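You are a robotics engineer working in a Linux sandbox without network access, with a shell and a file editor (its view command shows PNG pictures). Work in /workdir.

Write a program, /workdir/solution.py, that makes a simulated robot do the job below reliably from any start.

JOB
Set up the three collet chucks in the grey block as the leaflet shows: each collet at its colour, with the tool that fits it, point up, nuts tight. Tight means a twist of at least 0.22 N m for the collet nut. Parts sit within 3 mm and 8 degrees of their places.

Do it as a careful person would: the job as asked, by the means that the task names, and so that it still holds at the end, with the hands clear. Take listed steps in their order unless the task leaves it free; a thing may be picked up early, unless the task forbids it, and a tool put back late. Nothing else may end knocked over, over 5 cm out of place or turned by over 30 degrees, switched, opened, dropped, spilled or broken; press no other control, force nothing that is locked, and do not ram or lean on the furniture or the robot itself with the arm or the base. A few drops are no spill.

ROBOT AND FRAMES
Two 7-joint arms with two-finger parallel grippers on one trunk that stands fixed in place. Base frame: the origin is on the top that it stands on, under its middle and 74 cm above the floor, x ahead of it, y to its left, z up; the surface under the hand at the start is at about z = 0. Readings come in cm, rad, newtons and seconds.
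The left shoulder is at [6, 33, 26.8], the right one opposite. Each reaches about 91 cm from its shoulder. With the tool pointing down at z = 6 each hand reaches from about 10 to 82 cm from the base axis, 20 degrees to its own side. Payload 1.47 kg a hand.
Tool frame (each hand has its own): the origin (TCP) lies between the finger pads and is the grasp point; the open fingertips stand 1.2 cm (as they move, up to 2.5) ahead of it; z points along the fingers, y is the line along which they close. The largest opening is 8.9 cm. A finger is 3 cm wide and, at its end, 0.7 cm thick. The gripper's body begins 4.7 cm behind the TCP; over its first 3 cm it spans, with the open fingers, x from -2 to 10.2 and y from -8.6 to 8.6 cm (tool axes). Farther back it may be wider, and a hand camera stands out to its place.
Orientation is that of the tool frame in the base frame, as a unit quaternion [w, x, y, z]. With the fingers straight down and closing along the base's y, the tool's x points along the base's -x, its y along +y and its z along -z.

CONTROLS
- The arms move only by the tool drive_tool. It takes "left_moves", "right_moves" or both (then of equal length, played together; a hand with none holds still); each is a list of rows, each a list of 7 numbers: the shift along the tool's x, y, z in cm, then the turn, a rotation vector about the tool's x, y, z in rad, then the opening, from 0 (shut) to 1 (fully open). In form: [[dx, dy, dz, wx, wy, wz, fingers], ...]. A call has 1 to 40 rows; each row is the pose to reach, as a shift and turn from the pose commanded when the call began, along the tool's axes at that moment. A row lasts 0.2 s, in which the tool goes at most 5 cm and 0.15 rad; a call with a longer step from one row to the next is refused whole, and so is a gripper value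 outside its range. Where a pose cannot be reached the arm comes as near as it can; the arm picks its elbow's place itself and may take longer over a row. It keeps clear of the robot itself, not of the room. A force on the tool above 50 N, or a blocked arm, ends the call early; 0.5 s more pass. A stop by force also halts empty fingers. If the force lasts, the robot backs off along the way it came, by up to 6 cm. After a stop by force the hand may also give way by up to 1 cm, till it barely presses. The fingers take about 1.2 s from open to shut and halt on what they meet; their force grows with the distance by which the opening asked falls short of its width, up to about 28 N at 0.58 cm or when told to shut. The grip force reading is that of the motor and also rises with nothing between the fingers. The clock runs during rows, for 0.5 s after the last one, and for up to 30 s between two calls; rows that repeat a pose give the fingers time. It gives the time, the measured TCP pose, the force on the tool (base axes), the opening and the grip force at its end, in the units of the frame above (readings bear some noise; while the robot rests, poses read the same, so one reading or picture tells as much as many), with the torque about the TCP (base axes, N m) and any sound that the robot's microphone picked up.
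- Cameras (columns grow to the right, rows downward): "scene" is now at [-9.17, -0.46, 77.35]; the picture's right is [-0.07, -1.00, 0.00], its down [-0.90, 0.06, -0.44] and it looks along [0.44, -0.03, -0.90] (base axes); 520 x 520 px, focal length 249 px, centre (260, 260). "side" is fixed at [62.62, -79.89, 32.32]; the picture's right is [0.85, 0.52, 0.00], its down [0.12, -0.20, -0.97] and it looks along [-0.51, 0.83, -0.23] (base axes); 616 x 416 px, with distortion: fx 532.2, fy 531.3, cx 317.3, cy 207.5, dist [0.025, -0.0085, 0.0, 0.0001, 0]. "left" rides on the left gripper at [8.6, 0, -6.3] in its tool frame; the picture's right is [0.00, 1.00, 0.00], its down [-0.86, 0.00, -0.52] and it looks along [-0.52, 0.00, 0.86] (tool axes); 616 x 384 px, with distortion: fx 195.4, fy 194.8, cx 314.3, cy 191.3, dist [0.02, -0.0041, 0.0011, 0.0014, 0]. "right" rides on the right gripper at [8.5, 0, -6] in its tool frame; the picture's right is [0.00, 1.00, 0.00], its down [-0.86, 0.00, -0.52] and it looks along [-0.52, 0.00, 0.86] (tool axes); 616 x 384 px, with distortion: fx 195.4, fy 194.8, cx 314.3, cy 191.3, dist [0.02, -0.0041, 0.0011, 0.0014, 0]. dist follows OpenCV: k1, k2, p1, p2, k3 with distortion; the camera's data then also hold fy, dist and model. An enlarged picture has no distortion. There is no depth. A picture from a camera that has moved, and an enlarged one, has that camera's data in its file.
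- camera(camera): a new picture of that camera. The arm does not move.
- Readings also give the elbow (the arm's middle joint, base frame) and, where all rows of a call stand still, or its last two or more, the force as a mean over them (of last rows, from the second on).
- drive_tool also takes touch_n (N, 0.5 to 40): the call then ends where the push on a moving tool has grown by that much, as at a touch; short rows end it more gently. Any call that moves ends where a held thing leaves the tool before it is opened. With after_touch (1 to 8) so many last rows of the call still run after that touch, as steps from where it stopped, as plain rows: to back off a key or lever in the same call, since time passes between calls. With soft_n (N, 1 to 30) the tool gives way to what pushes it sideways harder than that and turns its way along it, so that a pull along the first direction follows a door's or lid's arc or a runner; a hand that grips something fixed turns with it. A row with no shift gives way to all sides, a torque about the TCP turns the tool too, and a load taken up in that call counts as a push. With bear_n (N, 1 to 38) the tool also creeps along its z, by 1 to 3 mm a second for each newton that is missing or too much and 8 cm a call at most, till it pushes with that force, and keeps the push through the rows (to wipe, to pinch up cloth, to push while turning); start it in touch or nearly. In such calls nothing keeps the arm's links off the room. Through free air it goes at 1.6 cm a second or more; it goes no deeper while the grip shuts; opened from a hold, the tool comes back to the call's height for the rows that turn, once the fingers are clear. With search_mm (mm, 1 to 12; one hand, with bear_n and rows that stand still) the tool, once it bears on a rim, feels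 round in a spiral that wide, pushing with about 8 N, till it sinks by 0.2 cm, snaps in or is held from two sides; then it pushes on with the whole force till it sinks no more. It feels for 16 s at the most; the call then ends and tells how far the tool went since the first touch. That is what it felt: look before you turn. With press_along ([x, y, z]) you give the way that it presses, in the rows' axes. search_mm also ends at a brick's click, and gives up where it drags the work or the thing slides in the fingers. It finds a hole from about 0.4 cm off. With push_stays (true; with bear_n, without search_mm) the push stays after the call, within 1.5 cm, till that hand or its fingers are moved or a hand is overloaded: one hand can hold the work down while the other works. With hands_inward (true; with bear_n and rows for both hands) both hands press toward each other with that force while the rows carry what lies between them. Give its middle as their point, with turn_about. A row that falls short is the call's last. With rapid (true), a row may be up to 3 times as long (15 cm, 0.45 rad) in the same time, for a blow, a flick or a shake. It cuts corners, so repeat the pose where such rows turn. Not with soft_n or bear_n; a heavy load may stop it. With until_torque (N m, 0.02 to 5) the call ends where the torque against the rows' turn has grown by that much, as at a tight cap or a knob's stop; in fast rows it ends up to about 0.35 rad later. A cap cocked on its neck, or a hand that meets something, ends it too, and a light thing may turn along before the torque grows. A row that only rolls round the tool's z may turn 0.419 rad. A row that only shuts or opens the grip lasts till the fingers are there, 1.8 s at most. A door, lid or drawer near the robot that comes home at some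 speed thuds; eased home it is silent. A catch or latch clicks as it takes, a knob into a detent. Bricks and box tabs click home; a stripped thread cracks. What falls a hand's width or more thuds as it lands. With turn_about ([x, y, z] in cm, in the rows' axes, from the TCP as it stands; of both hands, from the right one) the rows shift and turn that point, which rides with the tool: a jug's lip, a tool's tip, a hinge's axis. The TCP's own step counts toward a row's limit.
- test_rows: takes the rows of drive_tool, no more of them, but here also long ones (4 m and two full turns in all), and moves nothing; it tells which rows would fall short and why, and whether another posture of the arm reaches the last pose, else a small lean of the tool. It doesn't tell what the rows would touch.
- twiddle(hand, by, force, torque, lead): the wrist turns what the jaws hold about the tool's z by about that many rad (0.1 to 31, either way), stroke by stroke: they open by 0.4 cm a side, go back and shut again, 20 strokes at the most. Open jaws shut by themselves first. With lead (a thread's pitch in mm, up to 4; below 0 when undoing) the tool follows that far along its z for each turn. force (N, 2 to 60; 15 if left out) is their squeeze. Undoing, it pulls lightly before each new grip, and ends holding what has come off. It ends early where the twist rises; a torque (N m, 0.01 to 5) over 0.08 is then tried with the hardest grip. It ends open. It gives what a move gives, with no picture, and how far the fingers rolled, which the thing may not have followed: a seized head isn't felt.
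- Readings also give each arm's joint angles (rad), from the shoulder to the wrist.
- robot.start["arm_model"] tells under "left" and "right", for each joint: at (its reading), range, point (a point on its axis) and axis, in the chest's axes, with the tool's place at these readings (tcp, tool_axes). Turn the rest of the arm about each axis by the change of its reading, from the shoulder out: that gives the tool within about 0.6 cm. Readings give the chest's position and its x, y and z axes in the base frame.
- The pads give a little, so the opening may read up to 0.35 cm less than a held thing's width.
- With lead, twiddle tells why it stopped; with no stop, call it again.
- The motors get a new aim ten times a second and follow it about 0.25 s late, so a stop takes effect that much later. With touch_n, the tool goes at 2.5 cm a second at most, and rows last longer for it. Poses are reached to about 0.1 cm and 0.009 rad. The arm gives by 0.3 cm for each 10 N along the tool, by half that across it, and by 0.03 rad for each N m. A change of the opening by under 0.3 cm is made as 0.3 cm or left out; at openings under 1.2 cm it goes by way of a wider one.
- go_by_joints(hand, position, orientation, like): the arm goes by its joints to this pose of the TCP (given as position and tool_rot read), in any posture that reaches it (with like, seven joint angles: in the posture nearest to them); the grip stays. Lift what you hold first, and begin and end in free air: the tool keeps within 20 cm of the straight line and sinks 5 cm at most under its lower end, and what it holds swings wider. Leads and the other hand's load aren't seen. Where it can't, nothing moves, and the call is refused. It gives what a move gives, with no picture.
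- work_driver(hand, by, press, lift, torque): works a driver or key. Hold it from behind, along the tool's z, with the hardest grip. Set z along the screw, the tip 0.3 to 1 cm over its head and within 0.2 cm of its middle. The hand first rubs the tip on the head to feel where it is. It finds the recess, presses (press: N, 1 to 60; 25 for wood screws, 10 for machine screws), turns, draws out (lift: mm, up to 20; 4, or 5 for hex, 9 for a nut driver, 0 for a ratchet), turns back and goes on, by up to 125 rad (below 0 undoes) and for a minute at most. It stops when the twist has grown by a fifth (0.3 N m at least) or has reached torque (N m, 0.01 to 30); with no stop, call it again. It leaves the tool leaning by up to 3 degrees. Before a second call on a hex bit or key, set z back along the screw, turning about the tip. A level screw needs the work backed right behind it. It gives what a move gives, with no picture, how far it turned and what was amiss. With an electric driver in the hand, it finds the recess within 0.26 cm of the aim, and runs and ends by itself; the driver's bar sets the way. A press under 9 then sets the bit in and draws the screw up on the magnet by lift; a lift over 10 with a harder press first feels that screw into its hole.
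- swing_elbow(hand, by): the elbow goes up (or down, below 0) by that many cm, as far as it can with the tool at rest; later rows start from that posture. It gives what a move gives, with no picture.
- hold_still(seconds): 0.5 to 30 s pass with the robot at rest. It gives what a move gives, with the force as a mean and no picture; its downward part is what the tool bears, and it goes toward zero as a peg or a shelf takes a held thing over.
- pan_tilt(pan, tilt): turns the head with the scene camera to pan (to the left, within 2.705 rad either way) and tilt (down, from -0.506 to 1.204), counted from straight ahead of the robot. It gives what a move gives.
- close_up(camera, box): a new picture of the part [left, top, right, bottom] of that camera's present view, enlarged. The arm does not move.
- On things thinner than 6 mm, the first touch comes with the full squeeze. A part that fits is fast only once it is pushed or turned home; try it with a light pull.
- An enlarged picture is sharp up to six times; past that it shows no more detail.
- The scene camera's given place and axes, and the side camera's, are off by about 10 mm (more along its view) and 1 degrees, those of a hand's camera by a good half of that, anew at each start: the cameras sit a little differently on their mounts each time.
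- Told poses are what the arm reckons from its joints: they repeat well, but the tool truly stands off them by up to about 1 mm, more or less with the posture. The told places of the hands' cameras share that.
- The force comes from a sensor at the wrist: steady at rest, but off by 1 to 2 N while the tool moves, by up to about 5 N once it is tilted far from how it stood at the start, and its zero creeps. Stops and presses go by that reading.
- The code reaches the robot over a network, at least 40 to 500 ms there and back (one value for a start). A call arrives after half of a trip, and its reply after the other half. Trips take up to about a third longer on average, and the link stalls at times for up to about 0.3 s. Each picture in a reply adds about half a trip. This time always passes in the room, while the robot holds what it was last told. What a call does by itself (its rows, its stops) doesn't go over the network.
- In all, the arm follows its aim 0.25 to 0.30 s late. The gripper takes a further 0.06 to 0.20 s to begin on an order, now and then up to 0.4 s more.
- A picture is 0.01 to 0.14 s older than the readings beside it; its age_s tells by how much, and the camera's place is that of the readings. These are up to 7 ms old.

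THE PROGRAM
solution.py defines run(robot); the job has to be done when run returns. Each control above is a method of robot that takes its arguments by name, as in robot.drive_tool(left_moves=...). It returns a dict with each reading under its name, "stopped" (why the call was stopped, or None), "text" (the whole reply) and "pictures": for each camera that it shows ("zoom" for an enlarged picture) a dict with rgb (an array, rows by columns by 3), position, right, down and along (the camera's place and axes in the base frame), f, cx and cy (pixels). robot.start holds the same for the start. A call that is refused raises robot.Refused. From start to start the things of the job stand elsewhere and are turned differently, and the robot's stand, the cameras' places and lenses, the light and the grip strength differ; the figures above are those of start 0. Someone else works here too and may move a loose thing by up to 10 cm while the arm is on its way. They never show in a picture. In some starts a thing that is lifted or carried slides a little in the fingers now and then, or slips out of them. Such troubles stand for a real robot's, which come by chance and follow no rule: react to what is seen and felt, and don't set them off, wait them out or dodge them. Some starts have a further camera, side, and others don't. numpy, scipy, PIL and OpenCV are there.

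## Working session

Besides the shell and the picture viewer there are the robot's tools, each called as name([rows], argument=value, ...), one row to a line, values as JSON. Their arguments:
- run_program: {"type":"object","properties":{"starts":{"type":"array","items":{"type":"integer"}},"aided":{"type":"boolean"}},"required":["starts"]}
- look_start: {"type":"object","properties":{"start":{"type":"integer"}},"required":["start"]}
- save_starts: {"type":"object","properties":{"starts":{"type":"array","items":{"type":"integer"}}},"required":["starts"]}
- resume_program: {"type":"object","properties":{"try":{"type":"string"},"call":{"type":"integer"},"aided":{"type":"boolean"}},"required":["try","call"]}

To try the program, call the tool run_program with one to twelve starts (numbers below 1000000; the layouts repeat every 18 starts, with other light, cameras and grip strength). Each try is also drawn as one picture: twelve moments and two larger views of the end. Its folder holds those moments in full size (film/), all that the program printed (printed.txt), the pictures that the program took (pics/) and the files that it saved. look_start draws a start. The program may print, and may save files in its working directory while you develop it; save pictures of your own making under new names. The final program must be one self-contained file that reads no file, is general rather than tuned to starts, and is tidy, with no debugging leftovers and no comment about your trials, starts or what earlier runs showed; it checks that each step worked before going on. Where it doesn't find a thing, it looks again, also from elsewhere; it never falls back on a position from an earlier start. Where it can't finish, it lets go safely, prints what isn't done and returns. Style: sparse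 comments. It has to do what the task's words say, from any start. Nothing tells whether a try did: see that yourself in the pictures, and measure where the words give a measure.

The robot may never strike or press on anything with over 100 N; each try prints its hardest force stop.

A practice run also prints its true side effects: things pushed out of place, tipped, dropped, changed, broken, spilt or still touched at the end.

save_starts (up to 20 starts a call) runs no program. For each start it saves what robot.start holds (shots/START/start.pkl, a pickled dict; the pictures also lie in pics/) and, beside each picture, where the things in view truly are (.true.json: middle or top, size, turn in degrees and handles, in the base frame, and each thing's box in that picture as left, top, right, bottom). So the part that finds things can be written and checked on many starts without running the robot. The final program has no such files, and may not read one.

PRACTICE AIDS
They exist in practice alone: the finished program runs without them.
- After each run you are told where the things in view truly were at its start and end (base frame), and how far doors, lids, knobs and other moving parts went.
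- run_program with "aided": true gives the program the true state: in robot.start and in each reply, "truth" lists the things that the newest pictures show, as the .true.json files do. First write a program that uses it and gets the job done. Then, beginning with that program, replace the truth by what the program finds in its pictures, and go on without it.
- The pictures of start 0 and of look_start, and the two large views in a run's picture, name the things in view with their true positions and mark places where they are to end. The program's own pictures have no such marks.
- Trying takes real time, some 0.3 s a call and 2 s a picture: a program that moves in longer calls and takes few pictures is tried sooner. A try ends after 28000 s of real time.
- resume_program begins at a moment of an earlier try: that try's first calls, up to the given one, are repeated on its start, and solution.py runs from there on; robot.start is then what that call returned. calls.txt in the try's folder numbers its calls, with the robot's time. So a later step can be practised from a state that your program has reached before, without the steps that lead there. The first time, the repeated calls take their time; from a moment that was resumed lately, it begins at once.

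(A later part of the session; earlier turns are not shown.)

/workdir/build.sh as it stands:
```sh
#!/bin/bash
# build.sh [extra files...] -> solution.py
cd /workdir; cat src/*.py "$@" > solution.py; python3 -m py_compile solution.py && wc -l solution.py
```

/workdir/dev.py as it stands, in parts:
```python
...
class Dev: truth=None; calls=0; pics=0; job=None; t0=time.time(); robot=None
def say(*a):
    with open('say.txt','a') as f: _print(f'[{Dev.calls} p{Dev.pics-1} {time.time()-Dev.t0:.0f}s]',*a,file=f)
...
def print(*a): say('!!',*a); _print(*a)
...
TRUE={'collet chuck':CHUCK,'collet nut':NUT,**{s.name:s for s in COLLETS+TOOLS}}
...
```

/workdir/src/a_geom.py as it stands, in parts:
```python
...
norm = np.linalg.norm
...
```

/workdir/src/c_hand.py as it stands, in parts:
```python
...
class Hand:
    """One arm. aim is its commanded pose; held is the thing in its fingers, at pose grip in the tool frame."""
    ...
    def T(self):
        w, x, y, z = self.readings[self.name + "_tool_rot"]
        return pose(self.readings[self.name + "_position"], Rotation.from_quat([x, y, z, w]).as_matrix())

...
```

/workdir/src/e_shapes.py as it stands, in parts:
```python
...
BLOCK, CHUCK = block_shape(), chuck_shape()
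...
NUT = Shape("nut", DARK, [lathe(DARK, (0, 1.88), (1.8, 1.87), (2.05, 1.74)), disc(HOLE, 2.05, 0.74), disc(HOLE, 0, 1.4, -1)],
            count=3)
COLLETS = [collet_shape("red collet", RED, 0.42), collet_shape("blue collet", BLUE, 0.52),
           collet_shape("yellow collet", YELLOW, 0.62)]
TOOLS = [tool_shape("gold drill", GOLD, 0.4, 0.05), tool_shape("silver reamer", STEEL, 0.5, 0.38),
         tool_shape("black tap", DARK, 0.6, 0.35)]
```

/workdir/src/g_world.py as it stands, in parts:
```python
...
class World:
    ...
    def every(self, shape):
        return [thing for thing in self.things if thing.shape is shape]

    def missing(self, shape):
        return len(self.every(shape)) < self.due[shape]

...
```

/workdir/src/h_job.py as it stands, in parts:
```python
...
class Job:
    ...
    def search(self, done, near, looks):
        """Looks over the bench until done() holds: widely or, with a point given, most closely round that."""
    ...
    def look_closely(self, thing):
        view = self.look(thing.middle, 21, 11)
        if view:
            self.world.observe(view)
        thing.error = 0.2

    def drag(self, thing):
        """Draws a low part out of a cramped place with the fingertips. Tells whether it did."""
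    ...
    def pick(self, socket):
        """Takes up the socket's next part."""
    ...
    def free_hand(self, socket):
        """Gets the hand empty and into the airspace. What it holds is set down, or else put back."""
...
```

View /workdir/v/a.png

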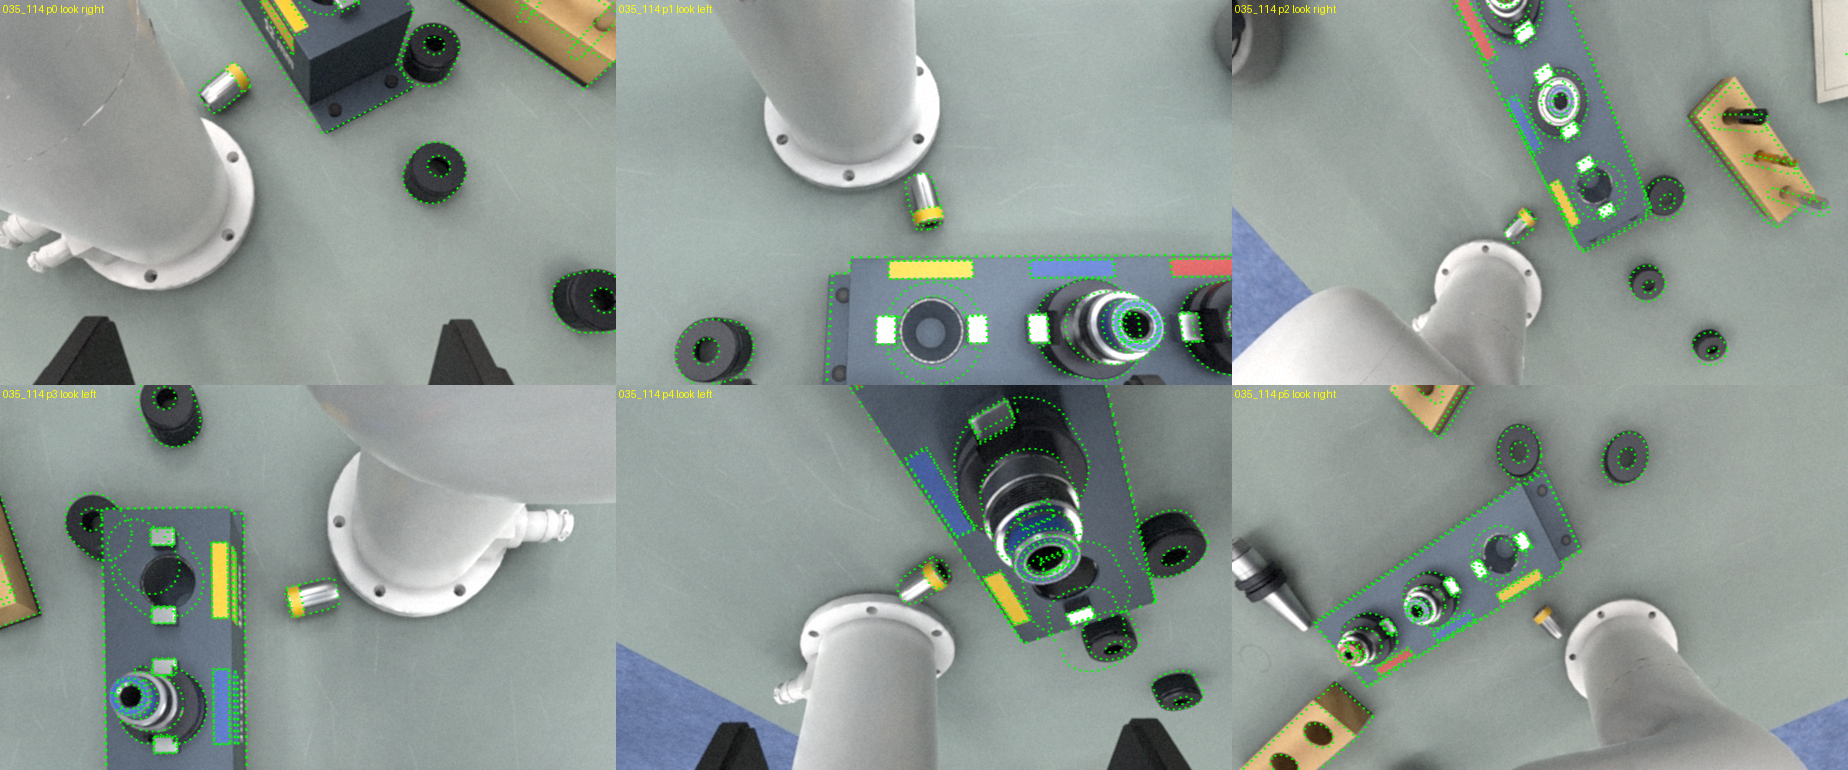

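```bash
cd /workdir; cat > x_drag.py <<'E'
def do(job):
    w=job.world
    job.search(lambda: not any(w.missing(s) for s in w.due), None, 10)
    def dr(pickthing):
        t=pickthing(); job.look_closely(t); t=pickthing(); a=t.middle
        say('BEFORE',t.shape.name,[(x['centre'],x['tilt'],x['yaw']) for x in Dev.truth if TRUE.get(x['name']) is t.shape and norm(x['centre']-a)<3]); job.drag(t); say('EXPECTED',t.middle)
    def near(shape,p): return lambda:min(w.every(shape),key=lambda t:norm(t.middle-p))
    for shape in (NUT,COLLETS[1],COLLETS[2]): dr(near(shape,(32,-48,0)))
    dr(near(CHUCK,(28,5,0)))
    for k in (0,2):
        s=job.sockets[k]; s.filled=2
        try: job.pick(s); job.free_hand(s)
        except Trouble as e: print(e); continue
        dr(near(TOOLS[k],(0,0,0)))
Job.do=do
_dv=Hand.drive
def dv(h,poses,**o):
    r=_dv(h,poses,**o)
    if 'bear_n' in o: say('BEAR',r,h.T[:3,3],h.readings[h.name+'_ft_force'],poses[-1][:3,3])
    return r
Hand.drive=dv
E
./build.sh dev.py x_drag.py
```

```text
2231 solution.py
```

run_program(starts=[4], aided=true)

```text
start 4: the program ran to its end; ended at 382 s after 143 calls; force stops 0; side effects: none; picture: runs/036_start4/film.png
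truly, at the start (base frame, cm): collet chuck middle [47.1, 5.4, 4.8], turned 158.0 degrees; red collet middle [13.0, -49.7, 1.7], turned -122.0 degrees; gold drill middle [44.3, -54.2, 4.9], turned -103.0 degrees; collet chuck middle [28.6, 5.1, 2.2], turned -72.0 degrees; blue collet middle [35.0, -56.5, 1.7], turned 89.0 degrees; silver reamer middle [43.2, -58.9, 4.9], turned -103.0 degrees; collet chuck middle [26.4, -4.9, 2.2], turned 56.0 degrees; yellow collet middle [34.8, -41.6, 1.7], turned 64.0 degrees; black tap middle [45.3, -49.5, 4.9], turned -103.0 degrees; collet nut middle [17.5, -39.9, 1.0], turned -19.0 degrees; collet nut middle [31.9, -50.6, 1.0], turned -83.0 degrees; collet nut middle [40.4, -66.3, 1.0], turned -118.0 degrees; chuck carrier block middle [17.9, 7.5, 2.7], turned -68.0 degrees; collet chuck leaflet middle [57.6, -23.9, 13.3], turned -92.0 degrees
truly, at the end (base frame, cm): collet chuck middle [47.1, 5.4, 4.8], turned 158.0 degrees; red collet middle [13.0, -49.7, 1.7], turned -122.0 degrees; gold drill middle [13.4, -67.0, 0.4], turned -46.0 degrees; collet chuck middle [28.4, 5.1, 2.2], turned -72.0 degrees; blue collet middle [28.2, -60.5, 1.7], turned 89.0 degrees; silver reamer middle [43.1, -58.9, 4.9], turned -103.0 degrees; collet chuck middle [26.4, -4.9, 2.2], turned 56.0 degrees; yellow collet middle [36.4, -41.1, 1.7], turned 69.0 degrees; black tap middle [-3.8, -60.2, 0.6], turned -89.0 degrees; collet nut middle [17.5, -39.9, 1.0], turned -19.0 degrees; collet nut middle [28.6, -48.7, 1.0], turned -83.0 degrees; collet nut middle [40.4, -66.3, 1.0], turned -118.0 degrees
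Not done: gold drill at red, nut at red, chuck at blue, blue collet at blue, silver reamer at blue, nut at blue, black tap at yellow, nut at yellow, tightening at red, tightening at blue, tightening at yellow.
```

```bash
cd /workdir; grep -E "BEFORE|DRAG|EXPECTED|BEAR|go drag|feel|!!|STOPPED" $(ls -d runs/036*)/say.txt | cut -c1-220
```

```text
[25 p7 48s] BEFORE nut [([31.9, -50.6, 1.0], 0, -83.0)]
[29 p7 52s] go drag right [ 28.4 -48.6   4.5] yaw -0 pitch 0 cost 1.4
[31 p7 57s]  feel False tcp [ 31.81 -50.63   4.47] foot None F [-1.5, 1.3, 5.1] w 0.0
[32 p7 60s] BEAR True [ 28.37 -48.67   4.48] [-0.3, 0.6, 3.5] [ 28.35 -48.63   4.47]
[37 p8 68s] DRAG True nut [('collet nut', [17.5, -39.9, 1.0], 0), ('collet nut', [28.6, -48.7, 1.0], 0), ('collet nut', [40.4, -66.3, 1.0], 0)]
[37 p8 68s] EXPECTED [ 28.36 -48.63   1.02]
[40 p9 71s] BEFORE blue collet [([35.0, -56.5, 1.7], 0, 89.0)]
[42 p9 74s] go drag right [ 28.  -60.5   5.8] yaw 60 pitch 0 cost 1.0
[44 p9 78s]  feel False tcp [ 34.92 -56.53   5.84] foot None F [-2.1, 2.4, 9.4] w 0.0
[45 p9 84s] BEAR True [ 28.09 -60.54   5.82] [1.6, 0.0, 4.6] [ 27.99 -60.53   5.84]
[50 p10 89s] DRAG True blue collet [('blue collet', [28.2, -60.5, 1.7], 0)]
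[50 p10 89s] EXPECTED [ 27.96 -60.49   1.7 ]
[56 p11 98s] BEFORE yellow collet [([34.8, -41.6, 1.7], 0, 64.0)]
[58 p11 101s] go drag right [ 38.2 -39.6   5.8] yaw 150 pitch 0 cost 1.5
[60 p11 105s]  feel False tcp [ 34.8  -41.66   5.84] foot None F [-0.6, 0.1, 1.3] w 0.0
[61 p11 108s] BEAR True [ 38.3  -39.67   5.91] [-0.5, 1.2, 6.4] [ 38.26 -39.66   5.84]
[66 p12 114s] DRAG True yellow collet [('yellow collet', [36.4, -41.1, 1.7], 0)]
[66 p12 114s] EXPECTED [ 38.17 -39.63   1.7 ]
[69 p13 121s] BEFORE chuck [([28.6, 5.1, 2.2], 74, -72.0)]
[71 p13 126s] go drag right [33.9  5.2  7.4] yaw 150 pitch 0 cost 2.1
[73 p13 129s]  feel False tcp [29.92  5.12  7.33] foot None F [-0.2, 0.5, 1.4] w 0.0
[74 p13 132s] BEAR True [33.98  5.21  6.79] [0.0, -0.1, 0.4] [33.92  5.23  7.33]
[79 p14 139s] DRAG True chuck [('collet chuck', [47.1, 5.4, 4.8], 0), ('collet chuck', [28.4, 5.1, 2.2], 74), ('collet chuck', [26.4, -4.9, 2.2], 74)]
[79 p14 139s] EXPECTED [32.73  5.26  2.2 ]
[92 p17 172s]  feel False tcp [ 18.13 -61.92   4.33] foot [ 13.31 -66.75   0.27] F [-0.8, -2.7, -0.8] w 0.8
[98 p18 181s] BEFORE gold drill [([16.1, -64.1, 0.4], 90, -46.0)]
[100 p18 184s] go drag right [ 13.  -66.9   3.2] yaw 30 pitch 0 cost 0.5
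[102 p18 189s]  feel False tcp [ 15.89 -64.19   3.22] foot None F [-0.5, -0.1, 1.0] w 0.0
[103 p18 192s] BEAR True [ 13.11 -66.99   3.2 ] [0.8, 1.5, 4.5] [ 13.04 -67.     3.22]
[108 p19 200s] DRAG True gold drill [('gold drill', [13.4, -67.0, 0.4], 90)]
[108 p19 200s] EXPECTED [ 13.17 -66.79   0.4 ]
[121 p22 235s]  feel False tcp [  3.08 -60.06   4.35] foot [ -3.78 -60.09   0.33] F [-0.1, 0.5, -0.5] w 1.2
[129 p23 243s] BEFORE black tap [([0.0, -60.0, 0.6], 90, -89.0)]
[131 p23 246s] go drag right [ -4.3 -60.    3.6] yaw -0 pitch 0 cost 0.5
[133 p23 251s]  feel False tcp [ -0.36 -60.03   3.61] foot None F [-0.6, 0.4, 0.7] w 0.0
[134 p23 253s] BEAR True [ -4.4  -60.14   3.58] [2.0, 0.2, 5.9] [ -4.36 -60.15   3.61]
[141 p24 261s] DRAG True black tap [('black tap', [-3.8, -60.2, 0.6], 90)]
[141 p24 261s] EXPECTED [ -4.14 -59.99   0.6 ]
[143 p24 264s] !! Not done: gold drill at red, nut at red, chuck at blue, blue collet at blue, silver reamer at blue, nut at blue, black tap at yellow, nut at yellow, tightening at red, tightening at blue, tightening at 
```

```bash
cd /workdir && ls && wc -l src/*.py && cat build.sh
```

```text
__pycache__
build.sh
cal.pkl
cb.pkl
cb.py
col.pkl
d1.py
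d2.py
dbg.py
dev.py
dev_old.py
ed.py
fake.py
fing.pkl
fp.py
g1.py
g10.py
g11.py
g12.py
g13.py
g14.py
g15.py
g16.py
g2.py
g3.py
g4.py
g5.py
g6.py
g7.py
g8.py
g9.py
held.py
lg.py
lie.py
logmont.py
lst.py
m0.py
m1.py
m1b.py
m2.py
m3.py
mg.py
mg2.py
mg3.py
mgs.sh
mont.py
mounts.pkl
mr.py
off.py
old
only_survey.py
pics
res.sh
rk.py
ro.py
rp.py
runs
s1.py
s2.py
s3.py
sab.py
sh.py
shots
solution.py
src
start0
t1.py
t2.py
t3.py
t4.py
t5.py
t6.py
t7.py
tb.py
v
x_base.py
x_drag.py
   137 src/a_geom.py
    98 src/b_kin.py
   380 src/c_hand.py
   159 src/d_see.py
   139 src/e_shapes.py
   254 src/f_fit.py
   241 src/g_world.py
   666 src/h_job.py
  2074 total
#!/bin/bash
# build.sh [extra files...] -> solution.py
cd /workdir; cat src/*.py "$@" > solution.py; python3 -m py_compile solution.py && wc -l solution.py
```

```bash
cd /workdir && cat src/h_job.py
```

```text
# ---------------------------------------------------------------- planning looks and grips

AIRSPACE = 10.0  # hands travel above this, since loose things may have been moved
PLAY = 1.6  # how much wider than a part the fingers open
GRID = np.stack(np.meshgrid(np.arange(-8, 73, 4), np.arange(-96, 97, 4), [0], indexing="ij"), -1)[:, :, 0].astype(float)
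NUT_TIGHT = 9.57

# seat and entry: heights of the part's foot when it is home and when it begins to go in; drop: how far it may fall home
Part = namedtuple("Part", "shape seat entry drop")
# the fingers end at low along the part, which is that wide between the levels in span
Hold = namedtuple("Hold", "cost low span width pitches")


class Socket:
    """One place in the grey block, with the parts that go there in their order."""

    def __init__(self, k):
        self.name, self.y = ("red", "blue", "yellow")[k], SOCKETS[k]
        self.parts = [Part(CHUCK, 0.62, BLOCK_TOP, 1.5), Part(COLLETS[k], 7.85, 10.22, 1.2),
                      Part(TOOLS[k], 6.6, 11.25, 3.0), Part(NUT, 10.06, 15.4, 1.0)]
        self.filled, self.tight, self.stack, self.vain_searches = 0, False, None, 0

    part = property(lambda self: self.parts[self.filled])

    def shape(self):
        """What shows of the parts that are in."""
        chuck, collet, tool, nut = self.parts
        shown = [(part.shape, part.seat, part.entry) for part in self.parts[:self.filled]]
        if self.filled == 4:
            foot = NUT_TIGHT if self.tight else nut.seat
            shown = [shown[0], (NUT, foot, 0), (tool.shape, tool.seat, foot + NUT.length)]
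        return Shape("stack", DARK, [(material, corners + foot * Z, normal) for shape, foot, level in shown
                                     for material, corners, normal in shape.above(level - foot)])


def look_routes(hand, point, distance, radius, solids, slant):
    """Poses from which the hand's camera sees the point, best at that slant (degrees) from the vertical."""
    routes = []
    angles = (15, 15), (30, 30), (0, 12), (0, 30), (30, 12), (45, 25), (45, 10), (-15, 30), (-30, 25)
    for yaw, (pitch, off), stretch in itertools.product(range(0, 360, 30), angles, (1, 1.25, 1.6)):
        R = facing(rad(yaw), rad(pitch))
        eye = point - stretch * distance * R @ (-np.sin(rad(off)), 0, np.cos(rad(off)))
        cost = abs(abs(off - pitch) - slant) / 15 + abs(pitch) / 90 + 3 * (stretch - 1)
        routes.append(Route(cost, [pose(eye - R @ hand.camera.mount[:3, 3], R)], tag=eye))
    spots = point + 0.6 * radius * np.array([0 * X, 0 * X, X, Y, -X, -Y]) + Z
    sights = np.array([np.linspace(route.tag, spots, 14, axis=1)[:, :-2] for route in routes])
    hidden = clearance(sights, 0.8, solids + hand.arm(1) + hand.other.body() + POLE) < 0
    return [route.dearer(4 * share) for route, share in zip(routes, hidden.mean(1))]


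def lean(T):
    """The angle between the fingers and straight down."""
    return angle_between(T[:3, 2], -Z)


def pitch_of(axis):
    """The pitch of a hand that holds a part upright whose axis, in the tool frame, is this."""
    return np.arctan2(axis[0], -axis[2])


def descent(cost, G, width, load=EMPTY, rise=0.0, tag=None, way=Z, play=PLAY):
    """The route that comes down from the airspace to G, straight or along a slanting way."""
    rise = max(rise, AIRSPACE + 1.4 - lowest_point(G, width, load))
    return Route(cost, [shifted(G, way / way[2] * rise), G], width + play, tag)


def holds(shape, lying, cramped=False):
    usual, square = (0, 15, 30, 40, 50, 60), (75, 90)
    if shape is CHUCK and lying:
        return [Hold(0, 4.6, (4.8, 6.7), 4.5, (30, 40, 50, 60, 80)), Hold(1, 1.6, (3.6, 4.8), 3.1, (70, 80, 90)),
                Hold(1, 7.2, (6.7, 9.4), 3.05, (30, 45, 60) * cramped)]
    if shape is CHUCK:
        return [Hold(0, 6.9, (6.7, 9.4), 3.05, usual)]
    if shape is NUT:
        return [Hold(0, 0.2 if lying else 0.5, (0, 1.8), 3.7, usual + square * lying)]
    if shape in TOOLS and lying:
        return [Hold(abs(low - 3.8) / 2, low, (0, 8.4), 2 * shape.radius, square + (30, 45, 60) * cramped)
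                for low in (3.8, 2.2, 5.4, 7)[:4 if cramped else 2]]
    if shape in TOOLS:
        return [Hold(0, 5.5, (0, 8.4), 2 * shape.radius, usual)]
    return [Hold(0, 1.4 if lying else 2.2, (0.7, 3.4), 1.95, usual + square * lying),
            Hold(2, None, (0.7, 3.4), 1.95, () if lying else (30, 40, 50, 60))]


def grip_pose(R, foot, axis, hold, floor=0.0):
    """The tool pose, turned as R, that holds a part so. With no low, the pads' upper corners pinch its top."""
    pitch = pitch_of(R.T @ axis)
    side, sin, cos = 1 if pitch >= 0 else -1, abs(np.sin(pitch)), np.cos(pitch)
    low, inset = hold.low, np.interp(np.degrees(abs(pitch)), (0, 15, 55, 90), (1.5, 1.05, 0, -1))
    if low is None:
        low, inset = hold.span[1] - 0.6 - 3 * sin, 3 * cos - 0.45
    tip = tip_reach(hold.width)
    G = pose(foot + axis * low - R @ (side * (inset * cos - 1.5), 0, tip + inset * sin), R)
    corners = [(x, y, tip) for x in (-1.5, 1.5) for y in (-hold.width / 2 - PLAY, hold.width / 2 + PLAY)]
    return shifted(G, Z * max(0, floor + 0.15 - apply(G, corners)[:, 2].min()))


def grip_routes(thing, cramped):
    """Routes down to the grips on a thing, with the holds as tags. For a cramped place there are awkward ones too."""
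    shape, floor = thing.shape, apply(thing.T, thing.shape.corners)[:, 2].min()
    lying, inverted = bool(abs(thing.axis[2]) < 0.7), thing.axis[2] < -0.7
    ends = [(thing.T[:3, 3], thing.axis), (apply(thing.T, Z * shape.length), -thing.axis)]
    rolls = (0, 12, -12, 24, -24)[:5 if shape is CHUCK or cramped and shape not in TOOLS else 1]
    yaws = [half + roll for half in (0, 180) for roll in rolls] if lying else range(0, 360, 15)
    routes = []
    for (foot, axis), hold in itertools.product(ends if lying and cramped and shape is not CHUCK else [ends[int(inverted)]],
                                                holds(shape, lying, cramped)):
        frame = rot(Z * bearing(axis)) @ rot(Y * angle_between(Z, axis)) if lying else np.eye(3)
        levels = np.linspace(*hold.span, 60)
        for yaw, pitch in itertools.product(yaws, {*hold.pitches, *-np.array(hold.pitches)}):
            G = grip_pose(frame @ facing(rad(yaw), rad(pitch)), foot, axis, hold, floor)
            x, _, z = apply(inverse(G), foot + levels[:, None] * axis).T - np.array([[0], [0], [tip_reach(hold.width)]])
            contact = np.ptp(hold.span) * ((np.abs(x) < 1.5) & (z < 0) & (z > -3.5)).mean()
            if lean(G) < rad(62) and contact > 0.4 and not (inverted and abs(pitch) < 30):
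                leans = np.abs([np.degrees(lean(G)), 90 - abs(pitch) if inverted else pitch])
                cost = hold.cost + leans.sum() / 90 + (leans ** 2).sum() / 5000 + 2 * max(0, 1.2 - contact) + 3 * abs(G[2, 1])
                for slant in (0, 0.7)[:1 + int(cramped and lean(G) > 0.4 and floor < 0.2)]:
                    way = Z + slant * unit(-G[:3, 2] * (1, 1, 0))
                    way -= (way @ G[:3, 1]) * G[:3, 1]
                    if hand_gap(np.array([shifted(G, way * k) for k in range(4)]), thing.solids(0), hold.width + 0.5).min() > 0:
                        routes += [descent(cost + slant + 2 * (PLAY - play), G, hold.width, shape.balls(inverse(G) @ thing.T),
                                           tag=hold, way=way, play=play) for play in (PLAY, 0.7)[:1 + cramped]]
    return routes


def drag_routes(thing, solids):
    """Routes that set the shut fingertips on a part and draw it to where it has more room, a lying one lengthwise."""
    balls, corners = thing.shape.balls(thing.T), apply(thing.T, thing.shape.corners)
    crest = corners[corners[:, 2] > corners[:, 2].max() - 0.08]
    crest = (crest.min(0) + crest.max(0)) / 2
    lying, pulls = abs(thing.axis[2]) < 0.7, []
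    for angle, length in itertools.product(rad(range(0, 360, 30)), (4, 8, 12)):
        pull = length * heading(bearing(thing.axis) + angle)
        gaps = clearance(balls[:, :3] + np.linspace(0, pull, 9)[:, None], balls[:, 3], solids, 8).clip(max=8)
        if gaps.min() > min(gaps[0], 0.3) - 0.2:
            pulls.append((length / 8 + (8 - gaps[-1]) / 2 + 3 * lying * abs(np.sin(angle)), pull))
    routes = []
    for (cost, pull), yaw, pitch in itertools.product(sorted(pulls, key=lambda pull: pull[0])[:8], range(0, 360, 30), (0, 25, 45, 60, -30)):
        R = facing(rad(yaw), rad(pitch))
        G = pose(crest - R @ (-1.5 * np.sign(pitch), 0, tip_reach(0)), R)
        routes.append(Route(cost + abs(pitch) / 45, descent(0, G, 0).poses + [shifted(G, pull)], 0))
    return routes


def likeliest_grip(believed, seen, length, eye, pivot):
    """Weighs a part's pose as seen from the eye against no slip, a slide, a tilt about the pivot, or both."""
    ends, across, centre = np.outer((0, length), Z), pivot[:3, 1], pivot[:3, 3]
    axis = believed[:3, 2]
    aside = np.cross(across, axis)
    model, observed = [], []
    for before, after in zip(apply(believed, ends), apply(seen, ends)):
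        ray = unit(before - eye)
        for sense in (np.cross(across, ray) / 0.08, ray / 0.35):
            model.append(np.array([aside, axis, np.cross(across, before - centre)]) @ sense)
            observed.append((after - before) @ sense)
    model, options = np.array(model), []
    for odds, spread in ((0.8, (0.06, 0.08, 0.006)), (0.08, (0.06, 0.6, 0.006)), (0.08, (0.06, 0.08, 0.15)), (0.04, (0.4, 0.6, 0.25))):
        prior = np.diag(spread) ** 2
        scatter = model @ prior @ model.T + np.eye(4)
        weighted = np.linalg.solve(scatter, observed)
        options.append((np.log(odds) - (weighted @ observed + np.linalg.slogdet(scatter)[1]) / 2, prior @ model.T @ weighted))
    p = max(options, key=lambda option: option[0])[1]
    spin = rotvec(seen[:3, :3] @ believed[:3, :3].T) @ axis
    T = turned(turned(believed, 0.5 * spin * axis, believed[:3, 3]), across * p[2], centre)
    return shifted(T, p[0] * aside + p[1] * axis)


# ---------------------------------------------------------------- the job

class Job:
    def __init__(self, robot):
        readings = dict(robot.start)
        left, right = self.hands = [Hand(robot, name, readings) for name in ("left", "right")]
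        left.other, right.other = right, left
        self.world, self.sockets = World(), [Socket(k) for k in range(3)]
        self.hand, self.parked, self.way_up = right, [], Z
        self.stands = POLE + left.chain.column + right.chain.column
        self.eyes, self.slants = deque(maxlen=8), itertools.cycle((0, 20, 0, 35, 20))
        self.taken_from, self.failed_grips = None, []
        self.bare = np.zeros(GRID.shape[:2], np.float32)

    def do(self):
        self.search(lambda: not any(self.world.missing(shape) for shape in self.world.due), None, 10)
        if not self.world.every(BLOCK):
            raise Trouble("the grey block was not found")
        for stage in range(4):
            for socket in self.sockets * 3:
                if socket.filled == stage:
                    self.fill(socket)
                if socket.filled == 4 and not socket.tight:
                    self.tighten(socket)
            for socket in self.sockets:
                if socket.filled == stage:
                    raise Trouble(f"the {socket.part.shape.name} could not be set in at {socket.name}")

    def undone(self):
        return ([f"{part.shape.name} at {socket.name}" for socket in self.sockets for part in socket.parts[socket.filled:]]
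                + [f"tightening at {socket.name}" for socket in self.sockets if not socket.tight])

    # -- getting about

    def obstacles(self, *left_out):
        unseen = [Solid(pose((68, 0, 13)), (22, 90, 14))] if self.world.missing(LEAFLET) else []
        return self.world.solids(self.hand.held, *left_out) + unseen

    def airspace(self, *left_out):
        return self.obstacles(*left_out) + [Solid(pose((35, 0, 0)), (45, 90, AIRSPACE))]

    def hands_for(self, *points):
        """The hands that reach the first point, the best for all the points first."""
        def radii(hand):
            return norm((np.array(points) - hand.chain.base)[:, :2], axis=1)

        def cost(hand):
            return (np.maximum(0, 20 - radii(hand)) + np.maximum(0, radii(hand) - 52)).sum() + 4 * (hand is not self.hand)

        return sorted([hand for hand in self.hands if radii(hand)[0] < 76], key=cost)

    def park(self, hand):
        side = np.sign(hand.chain.base[1])
        routes = [Route(0.05 * (x - 8), [pose((x, side * 68, 32), facing(rad(yaw)))]) for x in (8, 20) for yaw in (0, 180, 90, -90)]
        if hand not in self.parked and hand.go(routes, self.airspace()):
            self.parked.append(hand)

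    def use(self, hand):
        self.park(hand.other)
        self.hand, self.parked = hand, [h for h in self.parked if h is not hand]

    def rise(self, by=0.0):
        """Takes the hand up into the airspace the way it came down."""
        hand, way, self.way_up = self.hand, self.way_up, Z
        by = max(by, AIRSPACE + 1.4 - lowest_point(hand.aim, hand.width, hand.load))
        if by > 0.2:
            hand.drive(paced(hand.aim, [shifted(hand.aim, way * by)], step=1.4))

    # -- looking

    def look(self, point, distance, radius, slant=0, hands=None):
        for hand in hands or self.hands_for(point):
            self.use(hand)
            routes = [route.dearer(1.5 * sum(norm(route.tag - eye) < 11 for eye in self.eyes))
                      for route in look_routes(hand, point, distance, radius, self.world.solids(), slant)]
            if hand.go(routes, self.airspace()):
                if not hand.camera.calibrated:
                    hand.camera.calibrate(point)
                if hand.opening < 1:
                    hand.set_gap(OPENING)
                view = hand.camera.take(around(point, radius))
                self.eyes.append(view.T[:3, 3])
                return view
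        return None

    def employ(self, hand, point):
        """Takes up work near that point with a hand whose camera has been calibrated."""
        self.use(hand)
        for _ in range(3):
            if not hand.camera.calibrated:
                self.look(point * (1, 1, 0), 38, 17, hands=[hand])

    def search(self, done, near, looks):
        """Looks over the bench until done() holds: widely or, with a point given, most closely round that."""
        world, wide = self.world, near is None
        reach = np.min([norm(GRID - hand.chain.base, axis=-1) for hand in self.hands], 0)
        unseen = 1.0 * (reach < 76) * (clearance(GRID[:, :, None] + Z, 0, self.stands) > 0)
        for k in range(looks):
            if done():
                break
            away = norm((GRID - (world.centre if wide else near))[..., :2], axis=-1) / (48 if wide else 20)
            odds = unseen * world.on_bench(GRID) / (1 + away ** 2) ** 2
            point = GRID.reshape(-1, 3)[cv2.GaussianBlur(odds, (0, 0), 3, borderType=cv2.BORDER_CONSTANT).argmax()]
            view = self.look(point, 42 if wide else 36, 22 if wide else 17, next(self.slants) if k > 2 else 0)
< truncated lines 274-403 >
...h < 0.3:
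            hand.set_gap(route.width + 1)
            world.forget(thing)
            raise Trouble(f"the fingers did not close on the {shape.name}")
        grip = inverse(hand.T) @ thing.T
        centre = apply(grip, Z * np.mean(hold.span))
        hand.hold(thing, shifted(turned(grip, swing(grip[:3, 2], unit(grip[:3, 2] * (1, 0, 1))), centre), -Y * centre[1]))
        self.taken_from, self.failed_grips = hand.aim, []
        self.rise()

    def regripped(self, G, planned, thing):
        """The grip G, planned for the thing at another pose, moved along with it."""
        if thing:
            middle = apply(planned, thing.shape.middle)
            turn = swing(planned[:3, 2], thing.axis)
            G = shifted(turned(G, Z * turn[2], middle), thing.middle - middle)
            if norm(thing.middle - middle) < 1.5 and norm(turn) < 0.25 and hand_gap(G, self.obstacles(thing), self.hand.width) > -0.1:
                return G
        raise Trouble("a part has been moved")

    def measure_grip(self, view):
        """Finds how the held part sits between the fingers."""
        hand, shape, believed = self.hand, self.hand.held.shape, self.hand.held.T
        near_half = Shape("fingers", DARK, [(m, np.maximum(c, (0, -99, -99)), n) for m, c, n in fingers_shape(hand.width).pieces], [None])
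        hidden = cv2.dilate(near_half.paint(view.linkage().astype(np.uint8), view, hand.T, 1), np.ones((7, 7))) > 0
        masks = self.world.backdrop(view, hand.held), hidden
        ends = apply(inverse(hand.T) @ believed, np.linspace(0, shape.length, 30)[:, None] * Z)
        pivot = hand.T @ pose(ends[norm(ends - Z * (tip_reach(hand.width) - 1.2), axis=1).argmin()])
        slips = itertools.product((0, 0.45, 0.9, 1.35, -0.45), (0, *np.outer((0.1, 0.2, 0.33, 0.5, 0.7), (1, -1)).ravel()))
        starts = [turned(shifted(believed, -Z * slide), pivot[:3, 1] * tilt, pivot[:3, 3])
                  for slide, tilt in sorted(slips, key=lambda slip: abs(slip[0] - 0.2) + 5 * abs(slip[1]))]
        spread = 0.2, 0.05, 0.3, 0.01, 0.05, 0.01, 0.05 * (shape is CHUCK)
        T, support = fit_pose(view, shape, starts[:1], pivot, spread, 0.3, masks, even=True)
        if support < 0.8:
            slipped = fit_pose(view, shape, starts[1:], pivot, spread, 0.3, masks, enough=0.8, even=True)
            T, support = slipped if slipped[1] > support + 0.08 else (T, support)
        tilt = angle_between(T[:3, 2], believed[:3, 2])
        if support > 0.55 + 0.3 * tilt:
            if tilt < 0.3:
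                T = likeliest_grip(believed, T, shape.length, view.T[:3, 3], pivot)
            hand.hold(hand.held, inverse(hand.T) @ T)

    def let_go(self):
        thing = self.hand.disown()
        self.hand.set_gap(self.hand.width + PLAY)
        return thing

    def rest_routes(self, socket, thing, grip, width):
        """Routes that stand or lay a held thing on a free spot from which it can be taken to the socket."""
        shape, spots, seat = thing.shape, GRID.reshape(-1, 3), self.seat_pose(socket, 0)[:3, 3]
        solids = self.obstacles(thing) + self.stands
        radii = np.array([norm(spots - hand.chain.base, axis=1) for hand in (self.hand, self.hands_for(seat)[0])])
        cost = (np.maximum(0, 7 + shape.span - clearance(spots[:, None] + Z, 0, solids, 13)) / 2 + norm(spots - seat, axis=1) / 30
                + (np.maximum(0, 28 - radii) / 5 + np.maximum(0, radii - 50) / 8).sum(0) + 9 * (1 - cv2.blur(self.bare, (3, 3)).ravel()))
        stances = ([(0, 80), (0, -80), (0, 0)] if shape is CHUCK else [(0, 90), (0, -90), (3, 60), (3, -60)] if shape in TOOLS
                   else [(0, 0), (3, 90), (3, -90)])
        routes = []
        for k, (extra, tilt), yaw in itertools.product(np.argsort(cost)[:5], stances, range(0, 360, 45)):
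            T = shape.settled(pose(turn=facing(rad(yaw), pitch_of(grip[:3, 2]) + rad(tilt))) @ grip)
            T = shifted(T, spots[k] - apply(T, shape.middle) * (1, 1, 0))
            G = T @ inverse(grip)
            if lean(G) < rad(63):
                wrists = spots[k] + np.outer((8, 16), unit(T[:3, 2] + Z)) + 3 * Z
                extra += max(0, 5 - clearance(wrists, 5, solids))
                G = shifted(G, Z * max(0, 0.3 - lowest_point(G, width)))
                routes.append(descent(cost[k] - cost.min() + extra + lean(G), G, width, shape.balls(grip)))
        return routes

    def free_hand(self, socket):
        """Gets the hand empty and into the airspace. What it holds is set down, or else put back."""
        hand = self.hand
        self.rise()
        if hand.held:
            self.measure_grip(hand.camera.take(apply(hand.held.T, hand.held.shape.corners)))
            routes = self.rest_routes(socket, hand.held, hand.grip, hand.width)
            route = hand.go(routes + [descent(9, self.taken_from, hand.width, hand.load)], self.airspace(), self.obstacles())
            hand.feel(shifted(route.poses[1], -Z) if route else shifted(hand.aim, -Z * hand.aim[2, 3]), step=0.35, touch=3)
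            thing = self.let_go()
            thing.T, thing.error = thing.shape.settled(thing.T, self.world.berth(thing.shape, thing.T)[0]), 0.7
            self.rise()

    # -- putting in

    def seat_routes(self, socket, grip, width):
        """Routes that bring a part with that grip to its seat; their tags are its spins. A chuck's slots should meet the keys."""
        shape, seat, entry, drop = socket.part
        return [descent(2.5 * (shape is CHUCK and spin % 180 > 0), self.seat_pose(socket, seat + drop) @ pose(turn=turn) @ inverse(grip),
                        width, shape.balls(grip), entry + 3.5 - seat - drop, turn)
                for spin in range(0, 360, 15) for turn in [rot(Z * rad(spin))]]

    def insert(self, socket):
        """Lowers the held part into its place and lets go of it. Tells whether it was felt to be home."""
        hand, part = self.hand, socket.part
        for _ in range(4):
            route = hand.go(self.seat_routes(socket, hand.grip, hand.width), self.airspace(), self.obstacles())
            if not route:
                raise Trouble(f"the {part.shape.name} has to be taken anew for the {socket.name} place")
            mouth = self.seat_pose(socket, part.entry)[:3, 3]
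            view = hand.camera.take(np.vstack([apply(hand.held.T, part.shape.corners + 0.5 * Z), around(mouth, 1.5),
                                               around(mouth * (1, 1, 0) + 7 * Z, 3.5)]))
            self.measure_grip(view)
            self.locate(socket, view)
            G = self.seat_pose(socket, part.seat) @ pose(turn=route.tag) @ inverse(hand.grip)
            off = inverse(route.poses[1]) @ shifted(G, Z * part.drop)
            if norm(off[:3, 3]) < 1.2 and norm(rotvec(off[:3, :3])) < 0.1:
                short = self.lower(socket, G, keyed=part.shape is CHUCK and abs(route.tag[0, 1]) < 0.1 and hand.width < 4)
                if short < part.drop + 0.3:
                    self.let_go().holder = socket
                    self.rise(min(8, part.shape.length + 1.5) if part.shape is not NUT else 8)
                    return abs(short) < 0.25
                self.rise(part.entry + 3 - hand.held.T[2, 3])
        raise Trouble(f"the {part.shape.name} does not go in at {socket.name}")

    def lower(self, socket, G, keyed):
        """Feels the held part down to its seat at G. Gives how far above the seat it stays; infinite if it slid off aside."""
        hand, part = self.hand, socket.part

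        def short():
            return hand.held.T[2, 3] - part.seat

        def over(T, rise=0.0):
            return shifted(T, Z * (hand.aim[2, 3] - T[2, 3] + rise))

        hand.feel(over(G), shifted(G, -Z * 0.6), step=0.3)
        if short() > part.drop + 0.3 and short() < part.entry - part.seat + 0.6:
            hand.drive([hand.aim] * 3, bear_n=6, search_mm=4, press_along=hand.downward)
            if norm((hand.aim - G)[:2, 3]) > 0.65:
                return np.inf
        for angle in (3, -3, 6, -6) if keyed else ():
            if 0.68 < short() < 1.1:
                again = turned(G, Z * rad(angle), self.seat_pose(socket, 0)[:3, 3])
                hand.drive(paced(hand.aim, [over(hand.aim, 0.8), over(again, 0.8)], 0.6, 0.05))
                hand.feel(shifted(again, -Z * 0.6), step=0.25)
        return short()

    def sight(self, socket, part, view, felt_home):
        """Where a picture shows the part standing in the socket, and how well it bears that out."""
        shape, seat = part.shape, self.seat_pose(socket, part.seat)
        top = shape.cut({CHUCK: 4.75, NUT: 0}.get(shape, shape.length - 1.2))
        rises = [0] if felt_home else (0, 0.83) if shape is CHUCK else np.arange(0, part.entry - part.seat, 0.5)
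        thing = next((t for t in self.world.every(shape) if t.holder is socket), None) or Thing(shape, seat)
        spread = 0.04, 0.04, 0.03 if felt_home else 0.3, 0, 0, 0, 0.1 * (shape is CHUCK)
        T, support = fit_pose(view, top, [shifted(seat, Z * z) for z in rises], seat, spread, 0.25, self.world.masks(view, thing), 0.8)
        return spun_to_slots(view, T) if shape is CHUCK and T[2, 3] > part.seat + 0.25 else T, support

    def examine(self, socket, part, felt_home=False):
        """Looks at a part in the socket, from elsewhere too unless it is plainly home. Gives its pose, or None."""
        top = self.seat_pose(socket, part.seat + part.shape.length)[:3, 3]
        best = None, 0.5
        for k in range(4):
            view = self.look(top - Z, 21, 6, 50) if k else self.hand.camera.take(np.vstack([around(top - z * Z, 3.2) for z in (0, 3)]))
            if view:
                T, support = self.sight(socket, part, view, felt_home and k < 2)
                if support > 0.6 and T[2, 3] < part.seat + 0.25:
                    return T
                best = max(best, (T, support), key=lambda seen: seen[1])
                if k and best[1] > 0.6 and (part.shape is CHUCK or k > 1):
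                    break
        return best[0]

    def confirm(self, socket, felt_home):
        """Checks that the socket's next part is home, and counts it as done."""
        part, world = socket.part, self.world
        T = self.examine(socket, part, felt_home)
        world.things = [t for t in world.things if not (t.shape is part.shape and t.holder is socket)]
        if T is None:
            world.last_seen[part.shape] = self.seat_pose(socket, 0)[:3, 3]
            raise Trouble(f"the {part.shape.name} is not in its place")
        if T[2, 3] > part.seat + 0.25:
            world.things.append(Thing(part.shape, T, holder=socket))
            raise Trouble(f"the {part.shape.name} stands too high")
        world.due[part.shape] -= 1
        socket.filled, socket.vain_searches = socket.filled + 1, 0
        if socket.stack:
            socket.stack.shape = socket.shape()
        else:
            socket.stack = Thing(socket.shape(), self.seat_pose(socket, 0), holder=socket)
            world.things.append(socket.stack)

    def fill(self, socket):
        """Tries to get the socket's next part seated."""
        fell_there, self.world.doubted = False, []
        for _ in range(7):
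            if socket.vain_searches > 3:
                break
            try:
                self.free_hand(socket)
                if fell_there:
                    fell_there = False
                    return self.confirm(socket, False)
                self.pick(socket)
                return self.confirm(socket, self.insert(socket))
            except Trouble as trouble:
                print(f"{socket.name}: {trouble}")
                if isinstance(trouble, Lost):
                    fell_there = norm((trouble.thing.middle - self.seat_pose(socket, 0)[:3, 3])[:2]) < 3
                    self.give_up_on(trouble.thing)

    def give_up_on(self, thing):
        """Takes note of a part that has slipped out, and gets the hand clear of it."""
        world = self.world
        world.forget(thing)
        world.fallen.add(thing.shape)
        world.expect_in_rack(thing.shape, any(norm((rack.middle - thing.middle)[:2]) < 6 for rack in world.every(RACK)))
        self.hand.set_gap(OPENING / 2)
        self.rise(5)
        self.hand.rest(2)

    def twist(self, socket, by):
        """Grips the socket's nut and turns it on or, below 0, back. Tells whether it has come tight."""
        nut, hold = socket.parts[3], holds(NUT, False)[0]
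        seat = self.seat_pose(socket, nut.seat)[:3, 3]
        routes = [descent(0, grip_pose(facing(rad(yaw)), seat, Z, hold), hold.width, rise=7.5) for yaw in range(0, 360, 15)]
        for hand in self.hands_for(seat):
            self.employ(hand, seat)
            route = hand.go(routes, self.airspace(), self.obstacles(socket.stack))
            if route:
                break
        else:
            raise Trouble(f"the nut at {socket.name} is out of reach")
        hand.set_gap(route.width)
        self.locate(socket, hand.camera.take(np.vstack([around(seat + z * Z, 3) for z in (-3.5, 3)])))
        off, why = self.seat_pose(socket, nut.seat)[:3, 3] - seat, None
        if hand.feel(*[shifted(T, off) for T in route.poses]):
            for _ in range(3 if by > 0 else 1):
                why = why or hand.call("twiddle", hand=hand.name, by=by, force=25, torque=0.35, lead=1.5 * np.sign(by))["stopped"]
                hand.aim = hand.T
            hand.set_gap(route.width)
        self.rise(7.5)
        return "torque asked for" in (why or "")

    def tighten(self, socket):
        """Tries to run the nut down and twist it tight. One that binds too high is backed off."""
        for _ in range(2):
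            try:
                self.rise()
                if self.twist(socket, 25):
                    T = self.examine(socket, socket.parts[3]._replace(seat=NUT_TIGHT))
                    socket.tight = T is not None and T[2, 3] < NUT_TIGHT + 0.3
                    if socket.tight:
                        socket.stack.shape = socket.shape()
                        return
                    self.twist(socket, -10)
            except Trouble as trouble:
                print(f"{socket.name}: {trouble}")

    def withdraw(self):
        """Sets down what is still held, and takes both hands clear."""
        socket = next((socket for socket in self.sockets if not socket.tight), self.sockets[0])
        for step, argument in [(self.free_hand, socket)] * 2 + [(self.park, self.hand), (self.park, self.hand.other)]:
            try:
                step(argument)
            except (Trouble, self.hand.robot.Refused) as trouble:
                print(f"While withdrawing: {trouble}.")


def run(robot):
    job = Job(robot)
    try:
        job.do()
    except (Trouble, robot.Refused) as trouble:
        print(f"Stopped: {trouble}.")
    job.withdraw()
    print("Not done: " + ", ".join(job.undone()) + "." if job.undone() else "All three chucks are set up.")
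```

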